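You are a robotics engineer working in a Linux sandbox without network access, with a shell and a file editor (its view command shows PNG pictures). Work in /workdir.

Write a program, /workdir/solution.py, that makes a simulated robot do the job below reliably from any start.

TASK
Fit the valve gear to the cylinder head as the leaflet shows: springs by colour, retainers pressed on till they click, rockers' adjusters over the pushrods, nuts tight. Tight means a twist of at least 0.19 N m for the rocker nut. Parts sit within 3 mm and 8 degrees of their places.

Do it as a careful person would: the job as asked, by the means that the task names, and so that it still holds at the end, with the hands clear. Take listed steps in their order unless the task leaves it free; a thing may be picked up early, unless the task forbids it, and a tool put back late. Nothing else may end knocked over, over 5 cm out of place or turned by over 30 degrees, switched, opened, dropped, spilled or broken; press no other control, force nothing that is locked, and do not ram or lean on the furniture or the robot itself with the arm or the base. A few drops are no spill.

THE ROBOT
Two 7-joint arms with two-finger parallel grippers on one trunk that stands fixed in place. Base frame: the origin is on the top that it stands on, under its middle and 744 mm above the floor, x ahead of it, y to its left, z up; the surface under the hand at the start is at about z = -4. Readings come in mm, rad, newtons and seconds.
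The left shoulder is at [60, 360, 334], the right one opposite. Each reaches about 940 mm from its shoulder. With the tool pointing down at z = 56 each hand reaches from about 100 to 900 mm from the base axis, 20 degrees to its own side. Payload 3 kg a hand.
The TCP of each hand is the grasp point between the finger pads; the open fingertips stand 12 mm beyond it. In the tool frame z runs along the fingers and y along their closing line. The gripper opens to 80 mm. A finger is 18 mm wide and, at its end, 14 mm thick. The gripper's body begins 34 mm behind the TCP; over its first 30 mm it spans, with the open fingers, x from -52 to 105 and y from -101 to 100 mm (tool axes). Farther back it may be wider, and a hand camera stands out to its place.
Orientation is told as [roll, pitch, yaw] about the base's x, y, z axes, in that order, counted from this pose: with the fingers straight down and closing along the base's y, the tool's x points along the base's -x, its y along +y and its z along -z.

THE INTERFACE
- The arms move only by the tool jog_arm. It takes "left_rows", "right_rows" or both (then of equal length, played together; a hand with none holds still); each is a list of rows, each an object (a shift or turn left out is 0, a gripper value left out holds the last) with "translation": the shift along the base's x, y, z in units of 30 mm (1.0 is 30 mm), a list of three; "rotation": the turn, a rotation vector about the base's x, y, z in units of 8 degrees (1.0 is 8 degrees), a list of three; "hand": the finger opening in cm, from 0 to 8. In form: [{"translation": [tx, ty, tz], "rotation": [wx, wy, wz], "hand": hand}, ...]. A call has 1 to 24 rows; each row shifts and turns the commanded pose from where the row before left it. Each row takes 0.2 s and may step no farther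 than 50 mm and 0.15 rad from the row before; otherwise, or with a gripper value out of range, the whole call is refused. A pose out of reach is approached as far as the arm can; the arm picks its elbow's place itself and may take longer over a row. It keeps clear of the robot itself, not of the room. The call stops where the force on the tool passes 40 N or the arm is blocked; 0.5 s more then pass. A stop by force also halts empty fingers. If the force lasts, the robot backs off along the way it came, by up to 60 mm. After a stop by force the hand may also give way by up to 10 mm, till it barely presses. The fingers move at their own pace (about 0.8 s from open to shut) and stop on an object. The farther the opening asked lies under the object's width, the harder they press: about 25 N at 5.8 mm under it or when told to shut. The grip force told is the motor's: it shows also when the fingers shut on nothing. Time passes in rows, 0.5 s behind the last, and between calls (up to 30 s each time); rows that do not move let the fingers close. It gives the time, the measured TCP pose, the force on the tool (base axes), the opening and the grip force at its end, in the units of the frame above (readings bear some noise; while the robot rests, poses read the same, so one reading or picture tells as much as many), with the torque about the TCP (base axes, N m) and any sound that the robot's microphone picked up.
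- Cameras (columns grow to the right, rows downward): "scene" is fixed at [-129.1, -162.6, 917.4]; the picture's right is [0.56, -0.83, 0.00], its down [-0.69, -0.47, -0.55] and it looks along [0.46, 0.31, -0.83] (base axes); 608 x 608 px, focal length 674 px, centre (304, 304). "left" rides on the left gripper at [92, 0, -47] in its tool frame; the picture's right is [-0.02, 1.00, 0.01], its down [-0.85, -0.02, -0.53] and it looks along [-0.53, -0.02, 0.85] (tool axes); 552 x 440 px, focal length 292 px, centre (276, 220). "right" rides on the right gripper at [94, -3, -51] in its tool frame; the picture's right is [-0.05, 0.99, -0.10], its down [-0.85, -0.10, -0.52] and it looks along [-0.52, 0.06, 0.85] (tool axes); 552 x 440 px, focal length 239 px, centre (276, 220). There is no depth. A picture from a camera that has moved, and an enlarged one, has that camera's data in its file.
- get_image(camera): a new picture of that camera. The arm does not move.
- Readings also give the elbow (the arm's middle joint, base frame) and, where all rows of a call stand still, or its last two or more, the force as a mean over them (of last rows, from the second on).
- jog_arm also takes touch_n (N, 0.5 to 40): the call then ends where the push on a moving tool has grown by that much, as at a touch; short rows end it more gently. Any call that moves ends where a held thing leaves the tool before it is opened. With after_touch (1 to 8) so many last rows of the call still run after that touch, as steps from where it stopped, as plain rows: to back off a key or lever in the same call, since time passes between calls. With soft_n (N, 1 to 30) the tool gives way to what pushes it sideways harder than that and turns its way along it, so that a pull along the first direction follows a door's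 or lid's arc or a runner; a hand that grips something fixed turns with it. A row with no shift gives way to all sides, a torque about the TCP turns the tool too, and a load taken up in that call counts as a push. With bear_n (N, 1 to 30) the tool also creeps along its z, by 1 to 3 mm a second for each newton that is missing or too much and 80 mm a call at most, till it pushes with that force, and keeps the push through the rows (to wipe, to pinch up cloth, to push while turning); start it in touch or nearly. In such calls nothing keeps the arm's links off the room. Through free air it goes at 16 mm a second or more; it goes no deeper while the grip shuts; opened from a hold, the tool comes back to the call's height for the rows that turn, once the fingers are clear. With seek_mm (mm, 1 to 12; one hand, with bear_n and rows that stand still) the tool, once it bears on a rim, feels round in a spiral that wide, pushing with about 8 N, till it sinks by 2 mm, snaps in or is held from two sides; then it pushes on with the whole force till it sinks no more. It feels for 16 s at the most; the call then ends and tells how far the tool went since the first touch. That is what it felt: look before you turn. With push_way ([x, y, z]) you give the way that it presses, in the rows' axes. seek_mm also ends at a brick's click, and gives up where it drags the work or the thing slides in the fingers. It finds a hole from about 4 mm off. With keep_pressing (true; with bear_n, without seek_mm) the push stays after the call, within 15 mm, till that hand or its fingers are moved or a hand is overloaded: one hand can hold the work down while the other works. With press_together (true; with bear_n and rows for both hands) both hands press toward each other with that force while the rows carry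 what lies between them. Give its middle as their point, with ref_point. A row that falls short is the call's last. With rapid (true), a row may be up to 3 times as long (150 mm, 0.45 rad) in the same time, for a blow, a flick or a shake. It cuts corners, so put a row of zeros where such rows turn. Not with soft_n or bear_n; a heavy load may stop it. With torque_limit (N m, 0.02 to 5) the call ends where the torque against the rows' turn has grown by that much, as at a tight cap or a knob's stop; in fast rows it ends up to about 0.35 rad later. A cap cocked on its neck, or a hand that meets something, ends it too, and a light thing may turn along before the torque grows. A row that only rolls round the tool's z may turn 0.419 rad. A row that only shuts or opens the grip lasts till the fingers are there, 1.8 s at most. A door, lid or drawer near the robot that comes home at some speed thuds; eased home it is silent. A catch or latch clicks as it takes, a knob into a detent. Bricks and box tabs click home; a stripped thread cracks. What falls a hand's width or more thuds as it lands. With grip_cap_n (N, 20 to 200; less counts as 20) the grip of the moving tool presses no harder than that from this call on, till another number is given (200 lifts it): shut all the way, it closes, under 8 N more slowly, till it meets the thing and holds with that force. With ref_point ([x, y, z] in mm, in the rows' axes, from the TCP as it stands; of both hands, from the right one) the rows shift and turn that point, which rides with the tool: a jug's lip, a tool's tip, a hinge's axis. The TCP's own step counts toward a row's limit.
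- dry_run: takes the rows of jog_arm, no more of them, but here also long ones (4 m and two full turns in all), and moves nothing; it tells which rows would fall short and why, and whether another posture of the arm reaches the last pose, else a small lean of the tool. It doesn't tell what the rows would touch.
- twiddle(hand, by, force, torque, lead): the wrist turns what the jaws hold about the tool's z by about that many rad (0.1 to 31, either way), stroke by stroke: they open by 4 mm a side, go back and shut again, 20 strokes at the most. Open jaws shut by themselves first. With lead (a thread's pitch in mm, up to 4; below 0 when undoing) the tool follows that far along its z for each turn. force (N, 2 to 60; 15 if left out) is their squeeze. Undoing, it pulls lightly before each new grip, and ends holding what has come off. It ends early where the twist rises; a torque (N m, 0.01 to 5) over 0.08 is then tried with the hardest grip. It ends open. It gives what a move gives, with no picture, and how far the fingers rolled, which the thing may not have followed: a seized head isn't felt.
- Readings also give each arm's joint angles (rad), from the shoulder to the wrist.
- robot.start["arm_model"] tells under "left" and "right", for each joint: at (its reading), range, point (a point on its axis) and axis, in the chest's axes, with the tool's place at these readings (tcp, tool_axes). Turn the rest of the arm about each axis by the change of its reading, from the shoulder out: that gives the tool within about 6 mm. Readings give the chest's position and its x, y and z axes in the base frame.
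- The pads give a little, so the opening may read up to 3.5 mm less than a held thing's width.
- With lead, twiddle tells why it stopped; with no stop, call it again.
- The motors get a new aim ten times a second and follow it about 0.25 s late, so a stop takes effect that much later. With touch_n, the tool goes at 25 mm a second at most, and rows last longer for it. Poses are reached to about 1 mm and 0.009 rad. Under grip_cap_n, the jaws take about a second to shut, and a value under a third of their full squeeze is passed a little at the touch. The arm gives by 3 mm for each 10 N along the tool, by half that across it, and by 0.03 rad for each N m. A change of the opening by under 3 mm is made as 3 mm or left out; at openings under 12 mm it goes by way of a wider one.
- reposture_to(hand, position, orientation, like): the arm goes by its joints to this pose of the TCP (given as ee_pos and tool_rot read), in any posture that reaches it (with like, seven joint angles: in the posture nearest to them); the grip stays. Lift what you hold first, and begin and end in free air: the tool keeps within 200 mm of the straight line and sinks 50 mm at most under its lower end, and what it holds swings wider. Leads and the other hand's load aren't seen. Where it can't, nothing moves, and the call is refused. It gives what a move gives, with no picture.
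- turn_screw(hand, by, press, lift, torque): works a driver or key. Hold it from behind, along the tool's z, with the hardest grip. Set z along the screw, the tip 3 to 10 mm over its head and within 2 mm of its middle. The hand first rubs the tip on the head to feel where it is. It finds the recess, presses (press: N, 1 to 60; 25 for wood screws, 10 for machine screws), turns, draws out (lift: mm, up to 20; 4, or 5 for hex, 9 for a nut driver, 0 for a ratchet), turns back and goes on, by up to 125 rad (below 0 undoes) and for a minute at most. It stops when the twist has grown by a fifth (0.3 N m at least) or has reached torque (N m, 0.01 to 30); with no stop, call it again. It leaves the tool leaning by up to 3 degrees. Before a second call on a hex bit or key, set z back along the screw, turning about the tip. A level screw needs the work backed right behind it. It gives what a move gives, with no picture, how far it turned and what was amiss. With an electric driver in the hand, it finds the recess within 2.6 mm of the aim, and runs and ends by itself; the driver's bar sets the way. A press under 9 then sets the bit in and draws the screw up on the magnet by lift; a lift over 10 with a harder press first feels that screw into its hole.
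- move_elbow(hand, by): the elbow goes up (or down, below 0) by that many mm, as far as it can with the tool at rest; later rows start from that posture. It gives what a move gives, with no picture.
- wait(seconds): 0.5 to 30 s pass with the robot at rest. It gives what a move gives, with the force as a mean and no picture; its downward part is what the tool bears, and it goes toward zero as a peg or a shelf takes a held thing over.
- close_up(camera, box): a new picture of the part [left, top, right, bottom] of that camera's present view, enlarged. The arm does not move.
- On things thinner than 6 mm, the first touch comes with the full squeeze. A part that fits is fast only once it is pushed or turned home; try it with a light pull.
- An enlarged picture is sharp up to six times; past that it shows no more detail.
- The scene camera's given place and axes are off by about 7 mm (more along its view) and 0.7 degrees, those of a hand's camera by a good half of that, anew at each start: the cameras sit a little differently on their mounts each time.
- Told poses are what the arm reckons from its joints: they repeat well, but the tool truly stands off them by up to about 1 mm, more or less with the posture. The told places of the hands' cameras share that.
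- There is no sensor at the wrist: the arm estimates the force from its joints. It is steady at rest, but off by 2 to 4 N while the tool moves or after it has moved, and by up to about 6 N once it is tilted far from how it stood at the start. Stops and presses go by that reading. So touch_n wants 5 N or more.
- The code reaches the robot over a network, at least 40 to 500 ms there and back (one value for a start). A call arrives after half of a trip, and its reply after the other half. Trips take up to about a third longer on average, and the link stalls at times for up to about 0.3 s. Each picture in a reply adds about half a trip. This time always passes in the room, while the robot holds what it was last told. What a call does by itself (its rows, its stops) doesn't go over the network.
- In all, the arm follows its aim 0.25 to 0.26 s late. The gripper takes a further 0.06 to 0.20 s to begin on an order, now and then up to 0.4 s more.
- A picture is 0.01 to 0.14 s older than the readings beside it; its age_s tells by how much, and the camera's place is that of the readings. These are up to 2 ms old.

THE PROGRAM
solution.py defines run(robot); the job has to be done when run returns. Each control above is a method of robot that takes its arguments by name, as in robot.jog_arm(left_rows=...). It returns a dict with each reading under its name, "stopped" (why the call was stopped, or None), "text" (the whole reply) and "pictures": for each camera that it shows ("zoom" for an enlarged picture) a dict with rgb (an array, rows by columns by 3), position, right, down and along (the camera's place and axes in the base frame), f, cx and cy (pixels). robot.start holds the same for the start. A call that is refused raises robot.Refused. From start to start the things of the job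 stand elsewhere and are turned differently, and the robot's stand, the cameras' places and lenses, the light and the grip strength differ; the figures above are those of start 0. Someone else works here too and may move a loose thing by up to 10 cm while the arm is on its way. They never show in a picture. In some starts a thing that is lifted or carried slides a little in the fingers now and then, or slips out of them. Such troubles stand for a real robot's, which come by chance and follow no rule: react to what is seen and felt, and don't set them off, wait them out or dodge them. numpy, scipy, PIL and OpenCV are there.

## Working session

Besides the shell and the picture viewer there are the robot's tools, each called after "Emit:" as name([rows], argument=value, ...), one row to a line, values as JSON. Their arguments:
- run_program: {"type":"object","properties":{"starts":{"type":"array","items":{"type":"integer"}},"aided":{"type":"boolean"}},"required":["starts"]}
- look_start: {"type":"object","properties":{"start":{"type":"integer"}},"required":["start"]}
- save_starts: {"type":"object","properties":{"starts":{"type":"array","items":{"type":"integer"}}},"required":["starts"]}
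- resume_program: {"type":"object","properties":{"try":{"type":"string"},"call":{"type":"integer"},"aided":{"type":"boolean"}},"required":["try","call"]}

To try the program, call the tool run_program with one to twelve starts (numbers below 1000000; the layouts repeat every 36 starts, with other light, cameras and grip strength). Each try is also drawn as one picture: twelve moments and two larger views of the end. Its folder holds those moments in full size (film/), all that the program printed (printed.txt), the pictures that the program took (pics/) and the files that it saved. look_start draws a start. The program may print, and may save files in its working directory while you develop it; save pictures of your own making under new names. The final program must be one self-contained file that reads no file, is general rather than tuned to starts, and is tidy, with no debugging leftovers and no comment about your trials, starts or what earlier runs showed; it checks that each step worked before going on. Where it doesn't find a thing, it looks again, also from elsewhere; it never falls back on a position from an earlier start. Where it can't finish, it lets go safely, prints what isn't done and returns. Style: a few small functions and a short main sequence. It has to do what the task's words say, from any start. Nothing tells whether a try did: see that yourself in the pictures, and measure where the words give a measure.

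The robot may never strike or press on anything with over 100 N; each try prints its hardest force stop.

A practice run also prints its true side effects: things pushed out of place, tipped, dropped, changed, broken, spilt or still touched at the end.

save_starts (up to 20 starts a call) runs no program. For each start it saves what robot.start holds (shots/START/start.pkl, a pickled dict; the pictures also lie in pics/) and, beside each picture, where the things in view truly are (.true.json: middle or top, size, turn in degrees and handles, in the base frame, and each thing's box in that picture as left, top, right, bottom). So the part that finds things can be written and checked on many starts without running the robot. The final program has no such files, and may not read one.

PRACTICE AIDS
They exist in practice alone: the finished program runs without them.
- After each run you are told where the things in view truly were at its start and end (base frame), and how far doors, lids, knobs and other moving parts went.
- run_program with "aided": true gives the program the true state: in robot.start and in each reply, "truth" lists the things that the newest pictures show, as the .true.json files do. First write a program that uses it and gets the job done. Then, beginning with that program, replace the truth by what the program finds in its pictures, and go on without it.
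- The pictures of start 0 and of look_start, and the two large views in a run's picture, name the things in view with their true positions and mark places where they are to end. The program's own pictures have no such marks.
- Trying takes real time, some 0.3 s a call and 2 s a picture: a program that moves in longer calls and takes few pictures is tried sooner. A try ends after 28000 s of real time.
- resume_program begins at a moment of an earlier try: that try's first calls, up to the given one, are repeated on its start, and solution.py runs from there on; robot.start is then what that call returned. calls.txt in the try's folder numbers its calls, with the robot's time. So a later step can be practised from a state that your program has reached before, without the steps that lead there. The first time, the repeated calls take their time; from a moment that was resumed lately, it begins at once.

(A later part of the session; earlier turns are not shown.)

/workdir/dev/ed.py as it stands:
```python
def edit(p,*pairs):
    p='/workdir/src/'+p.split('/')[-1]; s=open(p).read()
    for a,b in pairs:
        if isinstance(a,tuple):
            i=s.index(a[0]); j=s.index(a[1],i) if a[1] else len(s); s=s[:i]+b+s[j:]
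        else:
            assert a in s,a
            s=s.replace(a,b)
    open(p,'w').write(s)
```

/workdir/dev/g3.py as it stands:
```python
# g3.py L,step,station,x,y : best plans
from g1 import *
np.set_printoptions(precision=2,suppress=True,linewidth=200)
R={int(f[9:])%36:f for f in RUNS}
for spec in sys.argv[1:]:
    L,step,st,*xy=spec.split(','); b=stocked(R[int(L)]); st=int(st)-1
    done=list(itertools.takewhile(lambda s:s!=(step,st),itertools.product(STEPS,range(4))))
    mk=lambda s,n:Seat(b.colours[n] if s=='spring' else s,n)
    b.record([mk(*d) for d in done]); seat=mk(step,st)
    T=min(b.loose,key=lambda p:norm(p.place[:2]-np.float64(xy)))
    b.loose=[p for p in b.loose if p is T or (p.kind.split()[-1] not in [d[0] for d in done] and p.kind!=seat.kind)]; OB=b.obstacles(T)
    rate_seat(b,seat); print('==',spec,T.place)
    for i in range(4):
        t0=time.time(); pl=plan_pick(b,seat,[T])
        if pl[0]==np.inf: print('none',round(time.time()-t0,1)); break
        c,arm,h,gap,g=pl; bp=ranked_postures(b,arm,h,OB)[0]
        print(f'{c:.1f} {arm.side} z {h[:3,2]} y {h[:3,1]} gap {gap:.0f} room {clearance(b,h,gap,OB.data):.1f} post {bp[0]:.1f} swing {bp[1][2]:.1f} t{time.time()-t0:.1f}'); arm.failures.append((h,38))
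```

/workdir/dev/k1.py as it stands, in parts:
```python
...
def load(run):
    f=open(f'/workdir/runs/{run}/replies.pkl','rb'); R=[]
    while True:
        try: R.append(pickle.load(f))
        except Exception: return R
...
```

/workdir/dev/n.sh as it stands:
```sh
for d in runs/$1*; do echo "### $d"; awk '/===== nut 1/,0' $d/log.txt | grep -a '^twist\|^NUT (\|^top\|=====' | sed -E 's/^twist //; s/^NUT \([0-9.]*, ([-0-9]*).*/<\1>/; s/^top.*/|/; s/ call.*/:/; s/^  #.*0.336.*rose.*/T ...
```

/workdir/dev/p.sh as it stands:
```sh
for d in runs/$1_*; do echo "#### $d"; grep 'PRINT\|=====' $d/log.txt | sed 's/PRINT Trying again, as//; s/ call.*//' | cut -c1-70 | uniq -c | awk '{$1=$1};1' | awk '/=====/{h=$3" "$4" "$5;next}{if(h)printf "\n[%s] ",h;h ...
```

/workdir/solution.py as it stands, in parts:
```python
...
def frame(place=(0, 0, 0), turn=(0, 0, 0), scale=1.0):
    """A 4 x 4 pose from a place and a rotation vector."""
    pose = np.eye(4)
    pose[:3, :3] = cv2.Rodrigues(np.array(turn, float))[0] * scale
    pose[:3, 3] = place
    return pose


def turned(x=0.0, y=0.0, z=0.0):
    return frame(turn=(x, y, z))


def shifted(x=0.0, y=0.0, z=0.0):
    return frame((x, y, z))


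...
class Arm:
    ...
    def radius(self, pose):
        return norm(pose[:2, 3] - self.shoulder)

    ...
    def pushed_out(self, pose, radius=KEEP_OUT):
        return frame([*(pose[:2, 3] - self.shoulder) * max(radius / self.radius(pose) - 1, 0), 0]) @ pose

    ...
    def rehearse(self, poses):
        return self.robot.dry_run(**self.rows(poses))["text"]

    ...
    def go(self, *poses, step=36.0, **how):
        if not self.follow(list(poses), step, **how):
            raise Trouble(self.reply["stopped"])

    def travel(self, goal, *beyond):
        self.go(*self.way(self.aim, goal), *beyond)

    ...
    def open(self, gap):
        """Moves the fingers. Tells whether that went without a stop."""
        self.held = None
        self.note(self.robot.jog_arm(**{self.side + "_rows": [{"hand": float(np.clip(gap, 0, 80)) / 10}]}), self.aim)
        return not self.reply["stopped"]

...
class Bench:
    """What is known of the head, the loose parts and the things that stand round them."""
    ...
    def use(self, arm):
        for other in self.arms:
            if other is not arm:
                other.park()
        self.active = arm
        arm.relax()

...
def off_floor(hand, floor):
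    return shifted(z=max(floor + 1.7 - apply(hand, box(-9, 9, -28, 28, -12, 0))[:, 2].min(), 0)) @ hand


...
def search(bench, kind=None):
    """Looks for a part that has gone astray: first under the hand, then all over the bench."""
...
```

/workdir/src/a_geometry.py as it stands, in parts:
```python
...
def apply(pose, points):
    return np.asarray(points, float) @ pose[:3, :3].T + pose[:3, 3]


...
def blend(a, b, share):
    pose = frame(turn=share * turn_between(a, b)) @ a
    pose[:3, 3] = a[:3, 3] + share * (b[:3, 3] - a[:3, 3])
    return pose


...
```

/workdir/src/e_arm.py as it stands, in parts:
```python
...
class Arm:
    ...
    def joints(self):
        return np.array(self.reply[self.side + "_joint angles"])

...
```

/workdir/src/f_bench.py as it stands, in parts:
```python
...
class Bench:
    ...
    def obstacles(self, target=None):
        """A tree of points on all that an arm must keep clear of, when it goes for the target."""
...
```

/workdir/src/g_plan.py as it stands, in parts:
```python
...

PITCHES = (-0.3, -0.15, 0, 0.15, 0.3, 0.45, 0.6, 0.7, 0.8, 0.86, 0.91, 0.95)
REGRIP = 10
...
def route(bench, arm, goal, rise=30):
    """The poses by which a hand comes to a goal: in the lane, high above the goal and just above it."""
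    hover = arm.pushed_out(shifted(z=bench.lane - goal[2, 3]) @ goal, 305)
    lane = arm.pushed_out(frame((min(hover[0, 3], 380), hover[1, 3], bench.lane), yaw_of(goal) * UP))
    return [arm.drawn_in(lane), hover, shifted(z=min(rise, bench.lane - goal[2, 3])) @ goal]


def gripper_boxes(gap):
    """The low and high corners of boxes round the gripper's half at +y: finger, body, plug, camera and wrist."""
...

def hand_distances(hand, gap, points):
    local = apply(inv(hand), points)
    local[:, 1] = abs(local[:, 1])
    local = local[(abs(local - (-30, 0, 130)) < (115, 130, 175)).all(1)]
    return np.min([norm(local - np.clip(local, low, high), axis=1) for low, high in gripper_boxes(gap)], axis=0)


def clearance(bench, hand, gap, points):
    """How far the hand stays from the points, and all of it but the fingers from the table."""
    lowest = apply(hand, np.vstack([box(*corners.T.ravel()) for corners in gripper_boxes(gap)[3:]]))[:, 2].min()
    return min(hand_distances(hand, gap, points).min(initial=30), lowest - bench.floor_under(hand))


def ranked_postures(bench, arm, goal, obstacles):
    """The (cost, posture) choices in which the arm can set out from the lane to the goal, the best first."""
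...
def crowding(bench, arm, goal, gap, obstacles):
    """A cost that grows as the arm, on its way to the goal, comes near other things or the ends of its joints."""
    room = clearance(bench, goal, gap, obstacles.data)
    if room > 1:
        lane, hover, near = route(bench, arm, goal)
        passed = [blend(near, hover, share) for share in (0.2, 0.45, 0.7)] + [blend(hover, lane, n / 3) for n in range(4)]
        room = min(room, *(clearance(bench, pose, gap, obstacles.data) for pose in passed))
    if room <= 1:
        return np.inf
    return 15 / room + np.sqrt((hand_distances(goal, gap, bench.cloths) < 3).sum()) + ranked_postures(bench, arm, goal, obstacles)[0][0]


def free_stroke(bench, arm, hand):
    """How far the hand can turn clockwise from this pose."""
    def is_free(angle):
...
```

View /workdir/runs/028_start47/pics/000_scene.png

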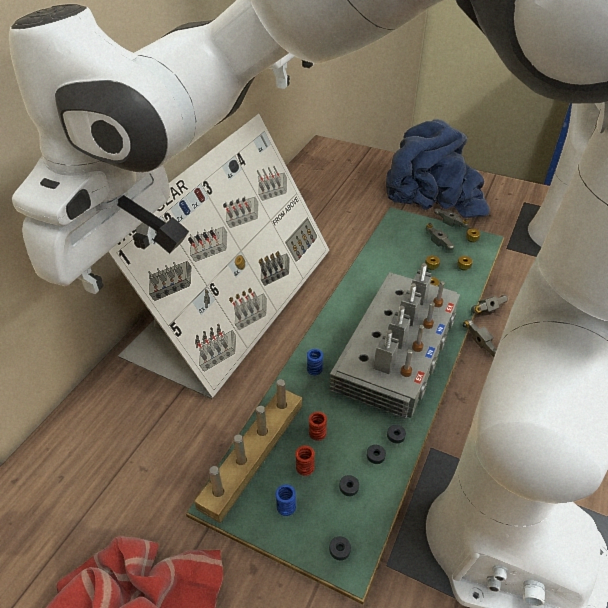

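```bash
cd /workdir/dev; export OMP_NUM_THREADS=1 OPENBLAS_NUM_THREADS=1; cp -r ../src src_bak6; python3 - <<'E'
from ed import edit
edit('g_plan.py',("PITCHES = (-0.3, -0.15, 0, 0.15,","PITCHES = (-0.3, -0.15, 0, 0.07, 0.15,"),
('''    """A cost that grows as the arm, on its way to the goal, comes near other things or the ends of its joints."""
    room = clearance(bench, goal, gap, obstacles.data)
    if room > 1:
        lane, hover, near = route(bench, arm, goal)
        passed = [blend(near, hover, share) for share in (0.2, 0.45, 0.7)] + [blend(hover, lane, n / 3) for n in range(4)]
        room = min(room, *(clearance(bench, pose, gap, obstacles.data) for pose in passed))
    if room <= 1:
        return np.inf
    return 15 / room + np.sqrt((hand_distances(goal, gap, bench.cloths) < 3).sum()) + ranked_postures(bench, arm, goal, obstacles)[0][0]
''','''    """A cost that grows as the arm, on its way to the goal, comes near other things or the ends of its joints.
    The last bit of the way is felt, so as a last resort the hand's roomy boxes may graze something there."""
    room = clearance(bench, goal, gap, obstacles.data)
    if room < -3:
        return np.inf
    lane, hover, near = route(bench, arm, goal)
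    passed = [blend(near, hover, share) for share in (0.2, 0.45, 0.7)] + [blend(hover, lane, n / 3) for n in range(4)]
    way = min(clearance(bench, pose, gap, obstacles.data) for pose in passed)
    if way <= 1:
        return np.inf
    cost = 15 / min(room, way) if room > 1 else 90 - 30 * room
    return cost + np.sqrt((hand_distances(goal, gap, bench.cloths) < 3).sum()) + ranked_postures(bench, arm, goal, obstacles)[0][0]
'''),
('''def hand_distances(hand, gap, points):
    local = apply(inv(hand), points)
''','''def hand_distances(hand, gap, points):
    """How far each nearby point lies outside the hand's boxes; below zero, inside."""
    local = apply(inv(hand), points)
'''),
('''    return np.min([norm(local - np.clip(local, low, high), axis=1) for low, high in gripper_boxes(gap)], axis=0)
''','''    beyond = np.array([np.maximum(low - local, local - high) for low, high in gripper_boxes(gap)])
    return (norm(np.maximum(beyond, 0), axis=2) + np.minimum(beyond.max(2), 0)).min(0)
'''))
E
cd ..; python3 dev/mk.py; head -20 dev/p4.py; python3 dev/g3.py 11,retainer,1,209,272 10,retainer,1,177,300 10,retainer,1,174,390
```

```text
LINT name nut_yaw
LINT global grind_tight nut_yaw
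LINT global tighten nut_yaw
from data import *
import os
load_src(globals(),'g')
log=print
cal=pickle.load(open('/workdir/dev/cal.pkl','rb'))
NAMES={'red valve spring':'red spring','blue valve spring':'blue spring','spring retainer':'retainer','rocker nut':'nut','pushrod':'pushrod','rocker arm':'rocker'}
class Dummy: pass
def bench_for(folder,limit=24):
    k=int(folder.split('start')[1])%36; R=records(folder); r=Dummy(); r.start=R[0][3]; b=Bench(r)
    if os.path.exists(f'/workdir/runs/{folder}/cal.pkl'):
        c=pickle.load(open(f'/workdir/runs/{folder}/cal.pkl','rb')); b.head=c['head']; s=c['scale']
        for a in b.arms: a.mount,a.gain=c[a.side]
    else:
        Hf,s,_,_=cal[k]['left']; b.head=frame(Hf[:3,3],yaw_of(Hf)*UP)
        for a in b.arms: a.mount=cal[k][a.side][2]; a.gain=np.float32(140/cal[k][a.side][3])
    b.scale=s; b.shapes=part_shapes(s); b.record([])
    A={a.side:a for a in b.arms}; V=[]; T=[]
    for n,name,kw,o in R:
        if 'left_ee_pos' in o: last=o
        if name=='get_image' and len(V)<limit:
== 11,retainer,1,209,272 [208.82 272.09  15.31]
82.0 right z [-0.06  0.03  1.  ] y [-0.48 -0.88  0.  ] gap 38 room 0.9 post 3.2 swing 0.0 t3.3
120.0 right z [-0.06  0.03  1.  ] y [-0.48 -0.88  0.  ] gap 38 room 0.9 post 3.2 swing 0.0 t3.3
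158.0 right z [-0.06  0.03  1.  ] y [-0.48 -0.88  0.  ] gap 38 room 0.9 post 3.2 swing 0.0 t3.5
181.2 right z [-0.06  0.03  1.  ] y [-0.48 -0.88  0.  ] gap 38 room -0.4 post 3.3 swing 0.0 t3.6
== 10,retainer,1,177,300 [177.41 300.33  12.52]
28.5 left z [0.71 0.26 0.65] y [-0.35  0.94  0.  ] gap 38 room 1.7 post 1.3 swing 0.0 t2.3
29.4 right z [0.71 0.26 0.65] y [-0.35  0.94  0.  ] gap 38 room 1.7 post 0.8 swing 0.0 t2.2
38.6 right z [ 0.27 -0.12  0.96] y [-0.42 -0.91  0.  ] gap 38 room 1.5 post 1.4 swing 0.0 t2.5
52.0 right z [ 0.29 -0.05  0.96] y [-0.17 -0.99  0.  ] gap 38 room 1.1 post 1.0 swing 0.0 t3.1
== 10,retainer,1,174,390 [173.39 389.76  11.44]
35.0 left z [0.75 0.24 0.61] y [-0.3   0.95  0.  ] gap 38 room 2.9 post 0.8 swing 0.0 t1.5
45.1 left z [0.67 0.42 0.61] y [-0.54  0.84  0.  ] gap 38 room 2.7 post 0.8 swing 0.0 t1.4
82.7 left z [0.75 0.24 0.61] y [-0.3   0.95  0.  ] gap 38 room 2.9 post 0.8 swing 0.0 t1.5
92.8 left z [0.67 0.42 0.61] y [-0.54  0.84  0.  ] gap 38 room 2.7 post 0.8 swing 0.0 t1.5
```

Emit:
run_program(starts=[46,47,64,71], aided=true)

```text
start 46: the program ran to its end; ended at 1101 s after 579 calls; force stops 0; side effects: none; picture: runs/042_start46/film.png
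truly, at the start (base frame, mm): cylinder head middle [264.0, 85.0, 69.0], turned -88.0 degrees; red valve spring middle [268.0, 323.0, 26.0], turned 6.0 degrees; pushrod middle [384.0, 236.0, 49.0], turned 6.0 degrees; rocker arm middle [293.0, -161.0, 20.0], turned 8.0 degrees; blue valve spring middle [291.0, 383.0, 26.0], turned 97.0 degrees; pushrod middle [371.0, 287.0, 49.0], turned 138.0 degrees; rocker arm middle [152.0, -2.0, 10.0], turned 147.0 degrees; blue valve spring middle [294.0, 454.0, 26.0], turned 67.0 degrees; pushrod middle [358.0, 338.0, 49.0], turned -81.0 degrees; rocker arm middle [369.0, -162.0, 20.0], turned -173.0 degrees; red valve spring middle [277.0, 254.0, 26.0], turned 4.0 degrees; pushrod middle [344.0, 388.0, 49.0], turned 150.0 degrees; rocker arm middle [324.0, -305.0, 11.0], turned 16.0 degrees; rocker nut middle [197.0, -113.0, 18.0], turned -1.0 degrees; spring retainer middle [174.0, 390.0, 13.0], turned 153.0 degrees; rocker nut middle [248.0, -130.0, 18.0], turned 13.0 degrees
truly, at the end (base frame, mm): cylinder head middle [264.0, 86.0, 69.0], turned -88.0 degrees; red valve spring middle [226.0, 166.0, 74.0], turned -29.0 degrees; pushrod middle [384.0, 236.0, 49.0], turned 6.0 degrees; rocker arm middle [293.0, -161.0, 20.0], turned 8.0 degrees; blue valve spring middle [229.0, 57.0, 74.0], turned 143.0 degrees; pushrod middle [371.0, 287.0, 49.0], turned 138.0 degrees; rocker arm middle [152.0, -2.0, 10.0], turned 148.0 degrees; blue valve spring middle [228.0, 112.0, 74.0], turned -161.0 degrees; pushrod middle [358.0, 338.0, 49.0], turned -81.0 degrees; rocker arm middle [369.0, -162.0, 20.0], turned -173.0 degrees; red valve spring middle [231.0, 2.0, 74.0], turned -14.0 degrees; pushrod middle [344.0, 388.0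, 49.0], turned 150.0 degrees; rocker arm middle [324.0, -305.0, 11.0], turned 16.0 degrees; spring retainer middle [228.0, 112.0, 97.0], turned -169.0 degrees; rocker nut middle [197.0, -113.0, 18.0], turned -1.0 degrees; spring retainer middle [230.0, 57.0, 97.0], turned -8.0 degrees
CRASH RuntimeError: dev cap: Trying again, as the place was out of reach.

start 47: the program ran to its end; ended at 2647 s after 1132 calls; force stops 1, the hardest at 40 N; side effects: none; picture: runs/042_start47/film.png
truly, at the start (base frame, mm): cylinder head middle [263.0, 110.0, 73.0], turned -90.0 degrees; red valve spring middle [314.0, 318.0, 29.0], turned 146.0 degrees; pushrod middle [377.0, 311.0, 53.0], turned -24.0 degrees; rocker arm middle [284.0, -285.0, 23.0], turned 72.0 degrees; blue valve spring middle [303.0, 441.0, 29.0], turned 87.0 degrees; pushrod middle [380.0, 364.0, 53.0], turned 16.0 degrees; rocker arm middle [149.0, -63.0, 16.0], turned -40.0 degrees; blue valve spring middle [370.0, 210.0, 29.0], turned 133.0 degrees; pushrod middle [384.0, 417.0, 53.0], turned 98.0 degrees; rocker arm middle [143.0, 24.0, 13.0], turned 158.0 degrees; red valve spring middle [306.0, 377.0, 29.0], turned 178.0 degrees; pushrod middle [387.0, 471.0, 53.0], turned -18.0 degrees; rocker arm middle [286.0, -208.0, 23.0], turned -125.0 degrees; spring retainer middle [216.0, 462.0, 16.0], turned 175.0 degrees; rocker nut middle [258.0, -61.0, 21.0], turned -175.0 degrees; spring retainer middle [239.0, 378.0, 16.0], turned 178.0 degrees
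truly, at the end (base frame, mm): cylinder head middle [263.0, 110.0, 73.0], turned -90.0 degrees; red valve spring middle [227.0, 194.0, 78.0], turned 109.0 degrees; rocker arm middle [261.0, 139.0, 115.0], turned -90.0 degrees; blue valve spring middle [227.0, 83.0, 78.0], turned 82.0 degrees; pushrod middle [296.0, 27.0, 72.0], turned -122.0 degrees; rocker arm middle [261.0, 83.0, 115.0], turned -90.0 degrees; blue valve spring middle [227.0, 139.0, 78.0], turned -67.0 degrees; pushrod middle [296.0, 83.0, 72.0], turned -18.0 degrees; rocker arm middle [261.0, 27.0, 115.0], turned -90.0 degrees; red valve spring middle [228.0, 27.0, 78.0], turned -180.0 degrees; pushrod middle [295.0, 138.0, 72.0], turned -127.0 degrees; spring retainer middle [227.0, 83.0, 102.0], turned 14.0 degrees; rocker nut middle [261.0, 83.0, 132.0], turned 4.0 degrees; spring retainer middle [227.0, 138.0, 102.0], turned -26.0 degrees; rocker nut middle [261.0, 138.0, 132.0], turned -90.0 degrees; spring retainer middle [227.0, 27.0, 102.0], turned -134.0 degrees

start 64: the program ran to its end; ended at 2248 s after 1067 calls; force stops 0; side effects: none; picture: runs/042_start64/film.png
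truly, at the start (base frame, mm): cylinder head middle [247.0, 16.0, 61.0], turned 103.0 degrees; red valve spring middle [268.0, 387.0, 21.0], turned 87.0 degrees; pushrod middle [390.0, 193.0, 42.0], turned -75.0 degrees; rocker arm middle [417.0, -376.0, 4.0], turned 83.0 degrees; blue valve spring middle [291.0, 271.0, 21.0], turned 102.0 degrees; pushrod middle [387.0, 241.0, 42.0], turned -122.0 degrees; rocker arm middle [318.0, -223.0, 16.0], turned 18.0 degrees; blue valve spring middle [284.0, 231.0, 21.0], turned 84.0 degrees; pushrod middle [383.0, 288.0, 42.0], turned 30.0 degrees; rocker arm middle [395.0, -242.0, 16.0], turned -4.0 degrees; red valve spring middle [266.0, 320.0, 21.0], turned -22.0 degrees; pushrod middle [380.0, 336.0, 42.0], turned -16.0 degrees; rocker arm middle [419.0, -333.0, 16.0], turned 43.0 degrees; spring retainer middle [188.0, 354.0, 9.0], turned -140.0 degrees; rocker nut middle [262.0, -138.0, 14.0], turned -139.0 degrees; spring retainer middle [218.0, 295.0, 9.0], turned -3.0 degrees
truly, at the end (base frame, mm): cylinder head middle [246.0, 15.0, 61.0], turned 102.0 degrees; red valve spring middle [261.0, 95.0, 65.0], turned 26.0 degrees; pushrod middle [223.0, -15.0, 60.0], turned -172.0 degrees; rocker arm middle [231.0, 89.0, 98.0], turned 102.0 degrees; blue valve spring middle [272.0, 46.0, 65.0], turned -91.0 degrees; pushrod middle [234.0, -64.0, 60.0], turned 159.0 degrees; rocker arm middle [252.0, -9.0, 98.0], turned 102.0 degrees; blue valve spring middle [283.0, -2.0, 65.0], turned -128.0 degrees; pushrod middle [212.0, 33.0, 60.0], turned -66.0 degrees; rocker arm middle [264.0, -58.0, 98.0], turned 102.0 degrees; red valve spring middle [293.0, -51.0, 65.0], turned 44.0 degrees; pushrod middle [202.0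, 82.0, 60.0], turned -121.0 degrees; rocker arm middle [243.0, 40.0, 98.0], turned 102.0 degrees; spring retainer middle [262.0, 95.0, 86.0], turned -146.0 degrees; rocker nut middle [232.0, 89.0, 113.0], turned 0.0 degrees; spring retainer middle [283.0, -2.0, 86.0], turned 44.0 degrees

start 71: the program ran to its end; ended at 2234 s after 1049 calls; force stops 0; side effects: none; picture: runs/042_start71/film.png
truly, at the start (base frame, mm): cylinder head middle [328.0, 7.0, 63.0], turned -97.0 degrees; red valve spring middle [376.0, 167.0, 23.0], turned -124.0 degrees; pushrod middle [430.0, 192.0, 45.0], turned -150.0 degrees; rocker arm middle [457.0, -89.0, 18.0], turned 12.0 degrees; blue valve spring middle [389.0, 300.0, 23.0], turned -4.0 degrees; pushrod middle [447.0, 238.0, 45.0], turned 1.0 degrees; rocker arm middle [448.0, 5.0, 18.0], turned -120.0 degrees; blue valve spring middle [348.0, 217.0, 23.0], turned 87.0 degrees; pushrod middle [463.0, 284.0, 45.0], turned -1.0 degrees; rocker arm middle [397.0, -359.0, 18.0], turned 43.0 degrees; red valve spring middle [418.0, 343.0, 23.0], turned 49.0 degrees; pushrod middle [480.0, 329.0, 45.0], turned -121.0 degrees; rocker arm middle [236.0, -391.0, 6.0], turned 57.0 degrees; spring retainer middle [175.0, 296.0, -1.0], turned -95.0 degrees; rocker nut middle [310.0, -196.0, 16.0], turned -36.0 degrees; spring retainer middle [344.0, 269.0, 11.0], turned 58.0 degrees
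truly, at the end (base frame, mm): cylinder head middle [328.0, 6.0, 63.0], turned -97.0 degrees; red valve spring middle [305.0, 86.0, 68.0], turned -25.0 degrees; pushrod middle [367.0, 78.0, 62.0], turned 121.0 degrees; rocker arm middle [323.0, -19.0, 102.0], turned -98.0 degrees; blue valve spring middle [292.0, -15.0, 68.0], turned -18.0 degrees; pushrod middle [361.0, 28.0, 62.0], turned -94.0 degrees; rocker arm middle [330.0, 31.0, 102.0], turned -98.0 degrees; blue valve spring middle [298.0, 35.0, 68.0], turned 121.0 degrees; pushrod middle [354.0, -23.0, 62.0], turned -103.0 degrees; rocker arm middle [336.0, 81.0, 102.0], turned -97.0 degrees; red valve spring middle [286.0, -65.0, 68.0], turned 89.0 degrees; pushrod middle [348.0, -72.0, 62.0], turned 100.0 degrees; rocker arm middle [317.0, -69.0, 102.0], turned -98.0 degrees; spring retainer middle [286.0, -65.0, 89.0], turned -80.0 degrees; rocker nut middle [330.0, 31.0, 117.0], turned -61.0 degrees; spring retainer middle [299.0, 35.0, 89.0], turned 53.0 degrees
```

```bash
cd /workdir; sh dev/p.sh 042 2>&1 | cut -c1-260; sh dev/n.sh 042 | cut -c1-170 | grep .; awk '/===== retainer 4/,0' runs/042_start46/log.txt | cut -c1-330 | head -50
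```

```text
#### runs/042_start46
[retainer 3 ] 2 the place was out of reach. 
[retainer 4 ] 6 the place was out of reach. 
#### runs/042_start47
#### runs/042_start64
#### runs/042_start71
[rocker 4 ] 1 the place was out of reach. 
### runs/042_start46
### runs/042_start47
 nut 1: <128> W111 <122> 
 nut 2: W111 
 nut 3: W111 
 nut 4: W111 
### runs/042_start64
 nut 1: W111 
 nut 2: W111 
 nut 3: W111 
 nut 4: <8> W101 <3> | S(0.2,-0.6) <2> (-0.5,-1.4) <0> S(0.7,-0.4) <0> S(-0.2,-0.5) <0> 
### runs/042_start71
 nut 1: W111 
 nut 2: <-54> W111 <-61> 
 nut 3: W111 
 nut 4: W101 | S(-0.2,-1.1) S(-0.7,-1.5) (1.9,-1.0) S(-1.5,-0.3) 
===== retainer 4 call 499 t 972.0
  #500 jog r t=973.9  [229.3, 56.5, 164.2] [0.005, -0.003, 0.294] F[0.6, -0.8, -3.7] Tz-0.08 g13.0/0.0
  #501 jog r t=975.1  [237.4, 25.8, 211.7] [0.0, 0.002, 0.293] F[-0.3, -1.6, -0.2] Tz0.11 g13.0/0.0
ranked 39.7
PICK retainer 4 right [177.38 300.39  12.17] lean 0.0 hand z [ 0.27 -0.12  0.96] gap 38 held [ -2.39   0.   -13.73] 0.3
  #502 jog r t=978.9  [238.0, 25.9, 212.8] [-0.002, 0.002, 0.293] F[-0.9, -1.3, -0.6] Tz0.14 g38.0/0.1
  #503 jog r t=983.3  [247.3, 20.7, 212.1] [-0.003, -0.004, 2.721] F[-0.6, 0.0, -2.0] Tz0.04 g38.0/0.0
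  #504 dry_run r right hand would fall short: row 2, 3 (row 2: the arm would meet the robot's body; short by 39.0 mm and 0.0 rad; no clear posture reaches the last pos
PRINT Trying again, as the place was out of reach.
ranked 52.5
PICK retainer 4 right [177.38 300.39  12.17] lean 0.0 hand z [0.67 0.25 0.7 ] gap 38 held [  5.46  -0.   -11.3 ] 0.8
  #505 jog r t=987.4  [247.3, 20.5, 212.6] [-0.003, -0.005, 2.718] F[-0.9, -0.1, -2.2] Tz0.18 g38.0/0.1
  #506 jog r t=991.8  [249.4, 20.7, 212.3] [-0.004, 0.004, 0.349] F[-1.1, -2.9, -2.1] Tz0.21 g38.0/0.1
  #507 dry_run r right hand would fall short: row 2, 3 (row 2: the arm would meet the robot's body; short by 100.0 mm and 0.0 rad; another posture of the arm reaches t
  #508 rep r t=993.4 {'position': [249.0475602536688, 20.634407070221542, 212.25710608172574], 'like': [0.7821297793445767, -0.19969355156281018, 0.33599999999999997, 2.6125994663474383, 0.10667421988487992, 0.7109782223387854, 0.6774523611916385], 'orientation': [-0.0015961608297080376, 0.001603833522096032, 0.3537954340630135]
  #509 rep r t=994.8 {'position': [249.0475602536688, 20.634407070221542, 212.25710608172574], 'like': [0.42825955868915366, -0.22638710312562038, 0.7, 2.612198932694877, 0.22234843976975982, 0.7149564446775708, 0.588904722383277], 'orientation': [-0.0015961608297080376, 0.001603833522096032, 0.3537954340630135]} [249.5, 20.5, 2
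  #510 dry_run r right hand would fall short: row 2, 3 (row 2: the arm would meet the robot's body; short by 101.0 mm and 0.0 rad; another posture of the arm reaches t
PRINT Trying again, as the place was out of reach.
ranked 54.7
PICK retainer 4 left [177.38 300.39  12.17] lean 0.0 hand z [0.67 0.25 0.7 ] gap 38 held [  5.46  -0.   -11.3 ] 0.8
  #511 jog l t=999.2  [289.7, 710.5, 299.6] [0.0, 0.004, 0.199] F[1.4, -2.2, 0.6] Tz-0.11 g37.4/0.0
  #512 jog r t=1004.4  [289.4, -710.1, 299.0] [0.003, -0.002, -0.194] F[-2.4, 1.9, -0.2] Tz0.16 g38.0/0.1
  #513 rep r t=1006.5 {'position': [289.76, -710.04, 299.6], 'like': [0.35249454258655316, -1.0118408703069848, -1.15, 2.4538865080662666, -0.9071436055863942, 1.3789240946889922, -0.07956322790351229], 'orientation': [0.0012014389465611897, -0.0007978396397794185, -0.19759928146168418]} [290.1, -710.0, 299.1] [0.0, 0.002, -0.20
  #514 jog l t=1010.1  [347.6, 222.4, 212.1] [0.002, 0.002, 0.361] F[-0.6, 0.5, 0.0] Tz-0.01 g37.4/0.1
  #515 rep l t=1011.7 {'position': [348.2297906461617, 222.07878128346147, 212.17710608172573], 'like': [0.11166651362405733, -0.7202500000000001, 0.39049999999999996, 2.8948664354993516, 0.3488944444810795, 0.900275361755525, 0.5405419549989644], 'orientation': [0.0007990368570856554, 0.0008009624361651202, 0.3585930259927919]}
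  #516 rep l t=1013.0 {'position': [348.2297906461617, 222.07878128346147, 212.17710608172573], 'like': [-0.17766697275188537, -0.9135, 0.727, 2.8577328709987038, 0.659788888962159, 1.06255072351105, 0.3010839099979288], 'orientation': [0.0007990368570856554, 0.0008009624361651202, 0.3585930259927919]} [348.3, 221.8, 211.9] [-0.
  #517 rep l t=1014.3 {'position': [348.2297906461617, 222.07878128346147, 212.17710608172573], 'like': [-0.46700045912782806, -1.10675, 1.0635, 2.820599306498056, 0.9706833334432385, 1.224826085266575, 0.061625864996893154], 'orientation': [0.0007990368570856554, 0.0008009624361651202, 0.3585930259927919]} [348.5, 222.7, 212.0]
  #518 reposture_to REFUSED it found no way there; nothing moved
  #519 dry_run l left hand would fall short: row 2, 3 (row 2: the arm would meet the robot's body; short by 4.0 mm and 0.0 rad; another posture of the arm reaches the 
  #520 rep l t=1015.9 {'position': [348.337874387697, 222.32726877007687, 212.10626364903544], 'like': [-0.21186533405505403, -0.8259864582977023, 0.7353333333333334, 2.8796404766542336, 0.6414161661914619, 0.9955054033110279, 0.3365580713440067], 'orientation': [0.0004795573177461543, 0.00048044256320367573, 0.35915573885362306
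  #521 rep l t=1017.2 {'position': [348.337874387697, 222.32726877007687, 212.10626364903544], 'like': [0.11726933188989197, -0.6749729165954048, 0.3676666666666667, 2.9052809533084667, 0.32083233238292397, 0.8650108066220559, 0.5701161426880135], 'orientation': [0.0004795573177461543, 0.00048044256320367573, 0.35915573885362306
  #522 rep l t=1018.8 {'position': [348.337874387697, 222.32726877007687, 212.10626364903544], 'like': [0.446403997834838, -0.5239593748931072, 0.0, 2.9309214299627, 0.000248498574385939, 0.7345162099330839, 0.8036742140320201], 'orientation': [0.0004795573177461543, 0.00048044256320367573, 0.35915573885362306]} [348.5, 222.5, 2
  #523 dry_run l left hand would fall short: row 2, 3 (row 2: the arm would meet the robot's body; short by 4.0 mm and 0.0 rad; another posture of the arm reaches the 
  #524 rep l t=1020.3 {'position': [348.40272463261823, 222.39636126204613, 212.06375818942126], 'like': [0.13820021944552446, -0.5821885618214775, 0.3585, 2.9182211226956483, 0.2804461905506821, 0.7843691347682376, 0.6012515845472555], 'orientation': [0.00028758054310862313, 0.0010882169476444936, 0.3594935305819107]} [348.4, 2
  #525 rep l t=1021.7 {'position': [348.40272463261823, 222.39636126204613, 212.06375818942126], 'like': [-0.1545995611089511, -0.6403771236429548, 0.7, 2.9044422453912966, 0.5468923811013642, 0.833738269536475, 0.40850316909451095], 'orientation': [0.00028758054310862313, 0.0010882169476444936, 0.3594935305819107]} [348.5, 222.
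  #526 dry_run l left hand would fall short: row 2, 3 (row 2: the arm would meet the robot's body; short by 4.0 mm and 0.0 rad; another posture of the arm reaches the 
  #527 rep l t=1022.9 {'position': [348.44163477957096, 222.31781675722766, 212.07825491365276], 'like': [0.13820313867670195, -0.755, 0.3575, 2.883883723382433, 0.2506438367127225, 0.9295089440896248, 0.6317006941278394], 'orientation': [-0.0006273857181366416, 0.000652791161743993, 0.35969581965315417]} [348.4, 222.3, 212.3] [
  #528 rep l t=1024.2 {'position': [348.44163477957096, 222.31781675722766, 212.07825491365276], 'like': [0.4404062773534039, -0.864, 0.006000000000000005, 2.863767446764866, -0.05571232657455505, 1.0210178881792495, 0.8624013882556787], 'orientation': [-0.0006273857181366416, 0.000652791161743993, 0.35969581965315417]} [348.5, 
  #529 rep l t=1026.5 {'position': [348.44163477957096, 222.31781675722766, 212.07825491365276], 'like': [0.7426094160301059, -0.9730000000000001, -0.34550000000000003, 2.8436511701472993, -0.3620684898618326, 1.1125268322688744, 1.093102082383518], 'orientation': [-0.0006273857181366416, 0.000652791161743993, 0.3596958196531541
  #530 rep l t=1027.8 {'position': [348.44163477957096, 222.31781675722766, 212.07825491365276], 'like': [1.044812554706808, -1.082, -0.697, 2.823534893529733, -0.6684246531491101, 1.2040357763584992, 1.3238027765113574], 'orientation': [-0.0006273857181366416, 0.000652791161743993, 0.35969581965315417]} [348.5, 222.2, 211.7] [0
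  #531 rep l t=1028.9 {'position': [348.44163477957096, 222.31781675722766, 212.07825491365276], 'like': [1.3470156933835098, -1.191, -1.0484999999999998, 2.803418616912166, -0.9747808164363877, 1.295544720448124, 1.5545034706391967], 'orientation': [-0.0006273857181366416, 0.000652791161743993, 0.35969581965315417]} [348.5, 222
  #532 rep l t=1030.2 {'position': [348.44163477957096, 222.31781675722766, 212.07825491365276], 'like': [1.649218832060212, -1.3, -1.4, 2.783302340294599, -1.2811369797236651, 1.387053664537749, 1.785204164767036], 'orientation': [-0.0006273857181366416, 0.000652791161743993, 0.35969581965315417]} [349.1, 222.0, 211.9] [-0.002,
  #533 dry_run l left hand would fall short: row 2, 3 (row 2: the arm would meet the robot's body; short by 4.0 mm and 0.0 rad; another posture of the arm reaches the 
PRINT Trying again, as the place was out of reach.
ranked 68.8
PICK retainer 4 left [177.38 300.39  12.17] lean 0.0 hand z [0.74 0.28 0.61] gap 38 held [  8.28   0.   -12.44] 0.91
  #534 jog l t=1034.2  [349.0, 222.1, 211.9] [0.0, -0.004, 0.361] F[-0.1, 0.1, 0.3] Tz-0.05 g37.4/0.1
  #535 rep l t=1035.6 {'position': [348.82298852064554, 222.15441403260195, 211.964171768915], 'like': [1.3061898300442458, -1.1023188782323745, -0.92025, 2.8496425627753212, -0.8733834029388674, 1.2432664590495, 1.4387237435953462], 'orientation': [-0.0007051599002971254, -0.00232501350150649, 0.36053042783927036]} [349.0, 222.
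  #536 rep l t=1036.9 {'position': [348.82298852064554, 222.15441403260195, 211.964171768915], 'like': [1.0193796600884917, -0.909637756464749, -0.6135, 2.8772851255506424, -0.5827668058777348, 1.0725329180989998, 1.2284474871906923], 'orientation': [-0.0007051599002971254, -0.00232501350150649, 0.36053042783927036]} [348.6, 222
  #537 rep l t=1038.4 {'position': [348.82298852064554, 222.15441403260195, 211.964171768915], 'like': [0.7325694901327375, -0.7169566346971235, -0.3067500000000001, 2.904927688325963, -0.29215020881660214, 0.9017993771484998, 1.0181712307860384], 'orientation': [-0.0007051599002971254, -0.00232501350150649, 0.36053042783927036]
```

```bash
cd /workdir/dev; cat k1.py | head -20; python3 - <<'E'
from k1 import load
R=load('042_start46')
import re
for r in R:
    n,name,kw,o=r
    if name=='dry_run' and 'short' in o['text']: print(n,o['text'][:420].replace('the arm would meet the robot\'s body','BODY').replace('hand would fall short',''))
E
grep -a 'PICK retainer [34]' ../runs/042_start46/log.txt | cut -c1-120
```

```text
import pickle,sys,numpy as np
def load(run):
    f=open(f'/workdir/runs/{run}/replies.pkl','rb'); R=[]
    while True:
        try: R.append(pickle.load(f))
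        except Exception: return R
if __name__=='__main__':
  for run in sys.argv[2:]:
    print('##',run); seen=[]
    for n,name,k,o in load(run):
        for t in o.get('truth') or []:
            if sys.argv[1] in t['name']:
                key=(tuple(t['centre']),t['tilt'])
                if not any(np.linalg.norm(np.subtract(key[0],s[0]))<6 and abs(key[1]-s[1])<20 for s in seen) and t['centre'][2]<110:
                    seen.append(key); print(n,t['centre'],t['yaw'],t['tilt'],{a:b for a,b in t.items() if a not in('centre','yaw','tilt','name','box','size')} if len(seen)==1 else '')
396 right : row 2, 3 (row 2: BODY; short by 100.0 mm and 0.0 rad; another posture of the arm reaches the last pose)
399 right : row 2, 3 (row 2: BODY; short by 100.0 mm and 0.0 rad; another posture of the arm reaches the last pose)
404 left : row 2, 3 (row 2: BODY; short by 4.0 mm and 0.0 rad; another posture of the arm reaches the last pose)
407 left : row 2, 3 (row 2: BODY; short by 4.0 mm and 0.0 rad; another posture of the arm reaches the last pose)
412 left : row 2, 3 (row 2: BODY; short by 4.0 mm and 0.0 rad; another posture of the arm reaches the last pose)
419 left : row 2, 3 (row 2: BODY; short by 4.0 mm and 0.0 rad; another posture of the arm reaches the last pose)
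427 left : row 2, 3 (row 2: BODY; short by 4.0 mm and 0.0 rad; another posture of the arm reaches the last pose)
504 right : row 2, 3 (row 2: BODY; short by 39.0 mm and 0.0 rad; no clear posture reaches the last pose from here; it does with the tool turned by [-0.087, 0.244, 0.052] rad about the base axes)
507 right : row 2, 3 (row 2: BODY; short by 100.0 mm and 0.0 rad; another posture of the arm reaches the last pose)
510 right : row 2, 3 (row 2: BODY; short by 101.0 mm and 0.0 rad; another posture of the arm reaches the last pose)
519 left : row 2, 3 (row 2: BODY; short by 4.0 mm and 0.0 rad; another posture of the arm reaches the last pose)
523 left : row 2, 3 (row 2: BODY; short by 4.0 mm and 0.0 rad; another posture of the arm reaches the last pose)
526 left : row 2, 3 (row 2: BODY; short by 4.0 mm and 0.0 rad; another posture of the arm reaches the last pose)
533 left : row 2, 3 (row 2: BODY; short by 4.0 mm and 0.0 rad; another posture of the arm reaches the last pose)
540 left : row 2, 3 (row 2: BODY; short by 4.0 mm and 0.0 rad; another posture of the arm reaches the last pose)
543 left : row 2, 3 (row 2: BODY; short by 4.0 mm and 0.0 rad; another posture of the arm reaches the last pose)
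548 left : row 2, 3 (row 2: BODY; short by 4.0 mm and 0.0 rad; another posture of the arm reaches the last pose)
551 left : row 2, 3 (row 2: BODY; short by 4.0 mm and 0.0 rad; another posture of the arm reaches the last pose)
559 left : row 2, 3 (row 2: BODY; short by 4.0 mm and 0.0 rad; another posture of the arm reaches the last pose)
572 right : row 2, 3 (row 2: BODY; short by 97.0 mm and 0.0 rad; another posture of the arm reaches the last pose)
575 right : row 2, 3 (row 2: BODY; short by 97.0 mm and 0.0 rad; another posture of the arm reaches the last pose)
579 right : row 2, 3 (row 2: BODY; short by 39.0 mm and 0.0 rad; no clear posture reaches the last pose from here; it does with the tool turned by [-0.087, 0.244, 0.052] rad about the base axes)
PICK retainer 3 right [177.38 300.39  12.17] lean 0.0 hand z [0.71 0.26 0.65] gap 38 held [  5.84  -0.   -11.03] 0.86
PICK retainer 3 left [177.38 300.39  12.17] lean 0.0 hand z [0.71 0.26 0.65] gap 38 held [  5.84  -0.   -11.03] 0.86
PICK retainer 3 left [174.19 390.22  12.8 ] lean 0.0 hand z [0.75 0.24 0.61] gap 38 held [  8.28   0.   -12.44] 0.91
PICK retainer 3 right [391.14 -61.3   14.59] lean 0.0 hand z [0. 0. 1.] gap 38 held [ 0.    0.   -9.39] 0.0
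PICK retainer 4 right [177.38 300.39  12.17] lean 0.0 hand z [ 0.27 -0.12  0.96] gap 38 held [ -2.39   0.   -13.73] 0.3
PICK retainer 4 right [177.38 300.39  12.17] lean 0.0 hand z [0.67 0.25 0.7 ] gap 38 held [  5.46  -0.   -11.3 ] 0.8
PICK retainer 4 left [177.38 300.39  12.17] lean 0.0 hand z [0.67 0.25 0.7 ] gap 38 held [  5.46  -0.   -11.3 ] 0.8
PICK retainer 4 left [177.38 300.39  12.17] lean 0.0 hand z [0.74 0.28 0.61] gap 38 held [  8.28   0.   -12.44] 0.91
PICK retainer 4 right [177.38 300.39  12.17] lean 0.0 hand z [0.74 0.28 0.61] gap 38 held [  8.28   0.   -12.44] 0.91
PICK retainer 4 right [177.38 300.39  12.17] lean 0.0 hand z [ 0.27 -0.12  0.96] gap 38 held [ -2.39   0.   -13.73] 0.3
```

View /workdir/runs/042_start46/pics/000_scene.png

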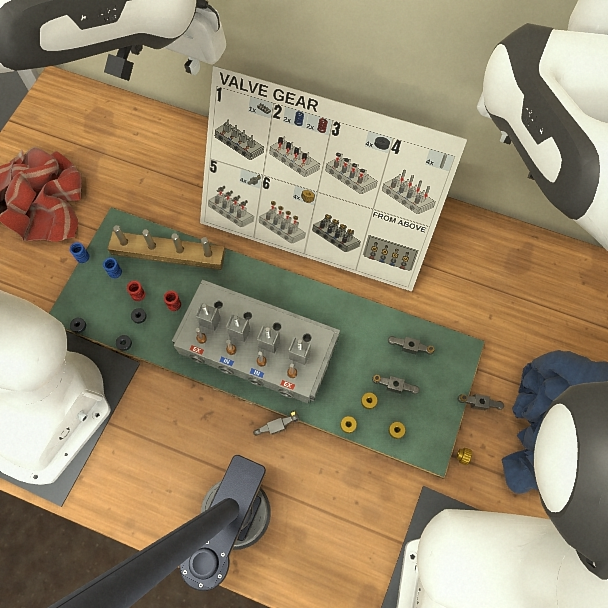

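```bash
cd /workdir; cat dev/wrap.py; sed -n 1,130p src/a_geometry.py | grep -n "^def \|^class \|^import\|^from" 
```

```text
# ======== dev recorder (not part of the final program)
import pickle as _pk, time as _tm, traceback as _tb, builtins as _bi
_real_run = run
_LOG = None
def log(*a):
    if _LOG: _bi.print(*a, file=_LOG, flush=True)
class _Rec:
    def __init__(s, robot):
        s._r = robot; s.start = robot.start; s.Refused = robot.Refused; s.n = 0
        s.f = open('replies.pkl', 'wb'); s.save('start', {}, robot.start)
    def save(s, name, k, o):
        d = dict(o); d['pictures'] = {c: {a: b for a, b in p.items() if a != 'rgb'} for c, p in (o.get('pictures') or {}).items()}
        _pk.dump((s.n, name, k, d), s.f); s.f.flush()
    def __getattr__(s, name):
        def call(**k):
            if s.n > 2000: raise RuntimeError('dev cap: calls')
            try:
                o = getattr(s._r, name)(**k)
            except s._r.Refused as e:
                s.n += 1; s.save(name, k, {'refused': str(e)}); log(f'  #{s.n} {name} REFUSED {e}'); raise
            s.n += 1; s.save(name, k, o)
            h = k.get('hand') or k.get('camera') or ('left' if 'left_rows' in k else 'right')
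            extra = [l[:150] for l in o['text'].split('\n') if not l.startswith(('left_', 'right_', 'chest', 'time_s', 'left joints', 'right joints'))]
            kk = {a: b for a, b in k.items() if not a.endswith('_rows') and a not in ('hand', 'camera')}
            if h + '_ee_pos' in o and name != 'get_image':
                log(f"  #{s.n} {name[:3]} {h[0]} t={o['time_s']} {kk or ''} {o[h+'_ee_pos']} {o[h+'_tool_rot']} F{o[h+'_wrist_force']} Tz{o[h+'_torque'][2]} g{o[h+'_finger_gap']}/{o[h+'_grasp_force']}", *extra)
            else:
                log(f'  #{s.n} {name} {h[0]}', *(extra if name == 'dry_run' else []))
            if h + '_ee_pos' in o: s.last = o
            if name == 'get_image' and o.get('truth') and _KIND and h != 'scene' and s.last[h + '_finger_gap'] > 3:
                T = [t for t in o['truth'] if _NAMES.get(t['name']) == _KIND[-1]]
                T = sorted(T, key=lambda t: norm(np.subtract(t['centre'], s.last[h + '_ee_pos'])[:2]))[:1]
                log('     TRUE', *[(t['centre'], t['yaw'], t['tilt']) for t in T])
            return o
        return call
def run(robot):
    global _LOG
    _LOG = open('log.txt', 'w'); np.set_printoptions(precision=2, suppress=True, linewidth=200)
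    said = []
    def pr(*a):
        log('PRINT', *a); said.append((len(_KIND), a[0]))
        if a[0].startswith(('Stopped', 'Not done')): _bi.print(a[0])
        if said.count(said[-1]) > 5: raise RuntimeError('dev cap: ' + a[0])
    globals()['print'] = pr
    try:
        _real_run(_Rec(robot))
    except Exception:
        log(_tb.format_exc()); _bi.print('CRASH', _tb.format_exc().split('\n')[-2])
    log('cpu', _tm.process_time())

_KIND = []
_NAMES = {'red valve spring':'red spring','blue valve spring':'blue spring','spring retainer':'retainer','rocker nut':'nut','pushrod':'pushrod','rocker arm':'rocker'}
_fill, _prepare = fill, prepare
def fill(b, seat):
    if any((f.step, f.station) == (seat.step, seat.station) for f in b.fitted): return
    skip = '_ONLY' in globals() and not _ONLY(b, seat)
    if skip and _KIND: return
    _KIND.append(seat.kind); n = b.arms[0].robot.n
    log('=====', seat, 'call', n, 't', b.active.reply['time_s'])
    d = {k: getattr(b, k) for k in ('head', 'scale', 'leaflet', 'cloths', 'rack', 'mat', 'bare', 'wall', 'colours', 'counted')}
    d.update(loose=[(p.kind, p.pose, p.merit) for p in b.loose], fitted=[(f.kind, f.step, f.station) for f in b.fitted], active=b.arms.index(b.active), call=n, **{a.side: (a.mount, a.gain) for a in b.arms})
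    _pk.dump(d, open(f'state_{seat.step}{seat.station + 1}.pkl', 'wb'))
    if len(_KIND) == 1: _pk.dump(d, open('cal.pkl', 'wb'))
    if not skip: _fill(b, seat)
def prepare(b):
    if '_STATE' not in globals(): return _prepare(b)
    import base64, zlib
    d = _pk.loads(zlib.decompress(base64.b64decode(_STATE))); vars(b).update(d)
    b.loose = [Part(*p) for p in d['loose']]; b.active = b.arms[d['active']]; b.shapes = part_shapes(b.scale); b.record([Seat(f[0], f[2]) for f in d['fitted']])
    for a in b.arms: a.mount, a.gain = d[a.side]
_stand_clear = stand_clear
def stand_clear(b):
    _stand_clear(b)
    r = b.arms[0].robot; c = r.start['pictures'].get('scene') or r.get_image(camera='scene')['pictures']['scene']
    for name, P in (('leaflet', b.leaflet[b.leaflet[:, 2] < 240]), ('end', apply(b.head, b.body.corners))):
        if (name == 'end') == bool(b.fitted) and len(P):
            q = (P - c['position']) @ np.c_[c['right'], c['down'], c['along']]; px = np.clip(q[:, :2] / q[:, 2:] * c['f'] + (c['cx'], c['cy']), 0, 607)
            cv2.imwrite(name + '.png', r.close_up(camera='scene', box=[*px.min(0).astype(int).tolist(), *px.max(0).astype(int).tolist()])['pictures']['zoom']['rgb'][..., ::-1])
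def nut_yaw(b, arm, seat):
    r = arm.robot
    if not r.start.get('truth'): return
    c = r.start['pictures'].get('scene') or r.get_image(camera='scene')['pictures']['scene']; P = b.seated(seat).place
    o = r.close_up(camera=arm.side, box=[100, 200, 450, 439])
    log('NUT', *[(t['centre'][2], t['yaw']) for t in o.get('truth') or [] if t['name'] == 'rocker nut' and norm(np.subtract(t['centre'], P)[:2]) < 9])
6:import contextlib
7:import copy
8:import heapq
9:import itertools
11:import cv2
12:import numpy as np
13:from numpy.linalg import inv, norm
14:from scipy import ndimage
15:from scipy.spatial import ConvexHull, cKDTree
16:from scipy.spatial.transform import Rotation
23:def frame(place=(0, 0, 0), turn=(0, 0, 0), scale=1.0):
31:def turned(x=0.0, y=0.0, z=0.0):
35:def shifted(x=0.0, y=0.0, z=0.0):
39:def apply(pose, points):
43:def unit(vector):
47:def distance(a, b):
51:def turn_between(a, b):
55:def yaw_of(pose):
59:def blend(a, b, share):
65:def paced(poses, step):
73:def box(x0, x1, y0, y1, z0, z1):
77:def lathe(x, y, *profile, sides=20):
83:def drum(x, y, radius, z0, z1, sides=20):
87:class Shape:
```

```bash
cd /workdir; cat > dev/x1.py <<'E'
def _real_run(robot):
    b=Bench(robot); b.head=frame((264,85,57)); b.scale=1.05
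    L,Rr=b.arms
    for arm in b.arms:
        raised = shifted(z=max(330 - arm.aim[2, 3], 0)) @ arm.aim
        arm.go(raised, shifted(x=min(450 - raised[0, 3], 0)) @ raised)
    b.use(L); L.open(38)
    P=np.array([177.4,300.4,12.2])
    def short(t):
        import re
        if 'short' not in t: return 'ok'
        return re.search(r'short: row ([\d, ]+)',t)[1].replace(', ','').strip()+':'+re.search(r'short by ([\d.]+)',t)[1]+('B' if 'body' in t else '')+('A' if 'another posture' in t else '')
    for yaw in (0.36,0.1,0.62,-0.16):
        goal=lambda p:off_floor(frame(P)@turned(z=yaw)@turned(y=p)@shifted(z=6),7.5)
        L.travel(route(b,L,goal(.86))[0])
        for p in (0.7,0.8,0.86,0.95,1.05):
            g=goal(p); lane,hover,near=route(b,L,g); out=[]
            for name,way in (('up30',[near]),('up15',[shifted(z=15)@g]),('direct',[]),('tool30',[g@shifted(z=30)]),('tool60',[g@shifted(z=60)]),('out',[L.pushed_out(shifted(z=30)@g,L.radius(g)+15)])):
                out.append(name+' '+short(L.rehearse([hover]+way+[g])))
            out.append('| near only '+' '.join(short(L.rehearse([hover,shifted(z=z)@g])) for z in (15,30,45,60)))
            _bi.print(yaw,p,*out)
E
python3 dev/mk.py >/dev/null; cat dev/x1.py >> solution.py
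```

```text
(no output)
```

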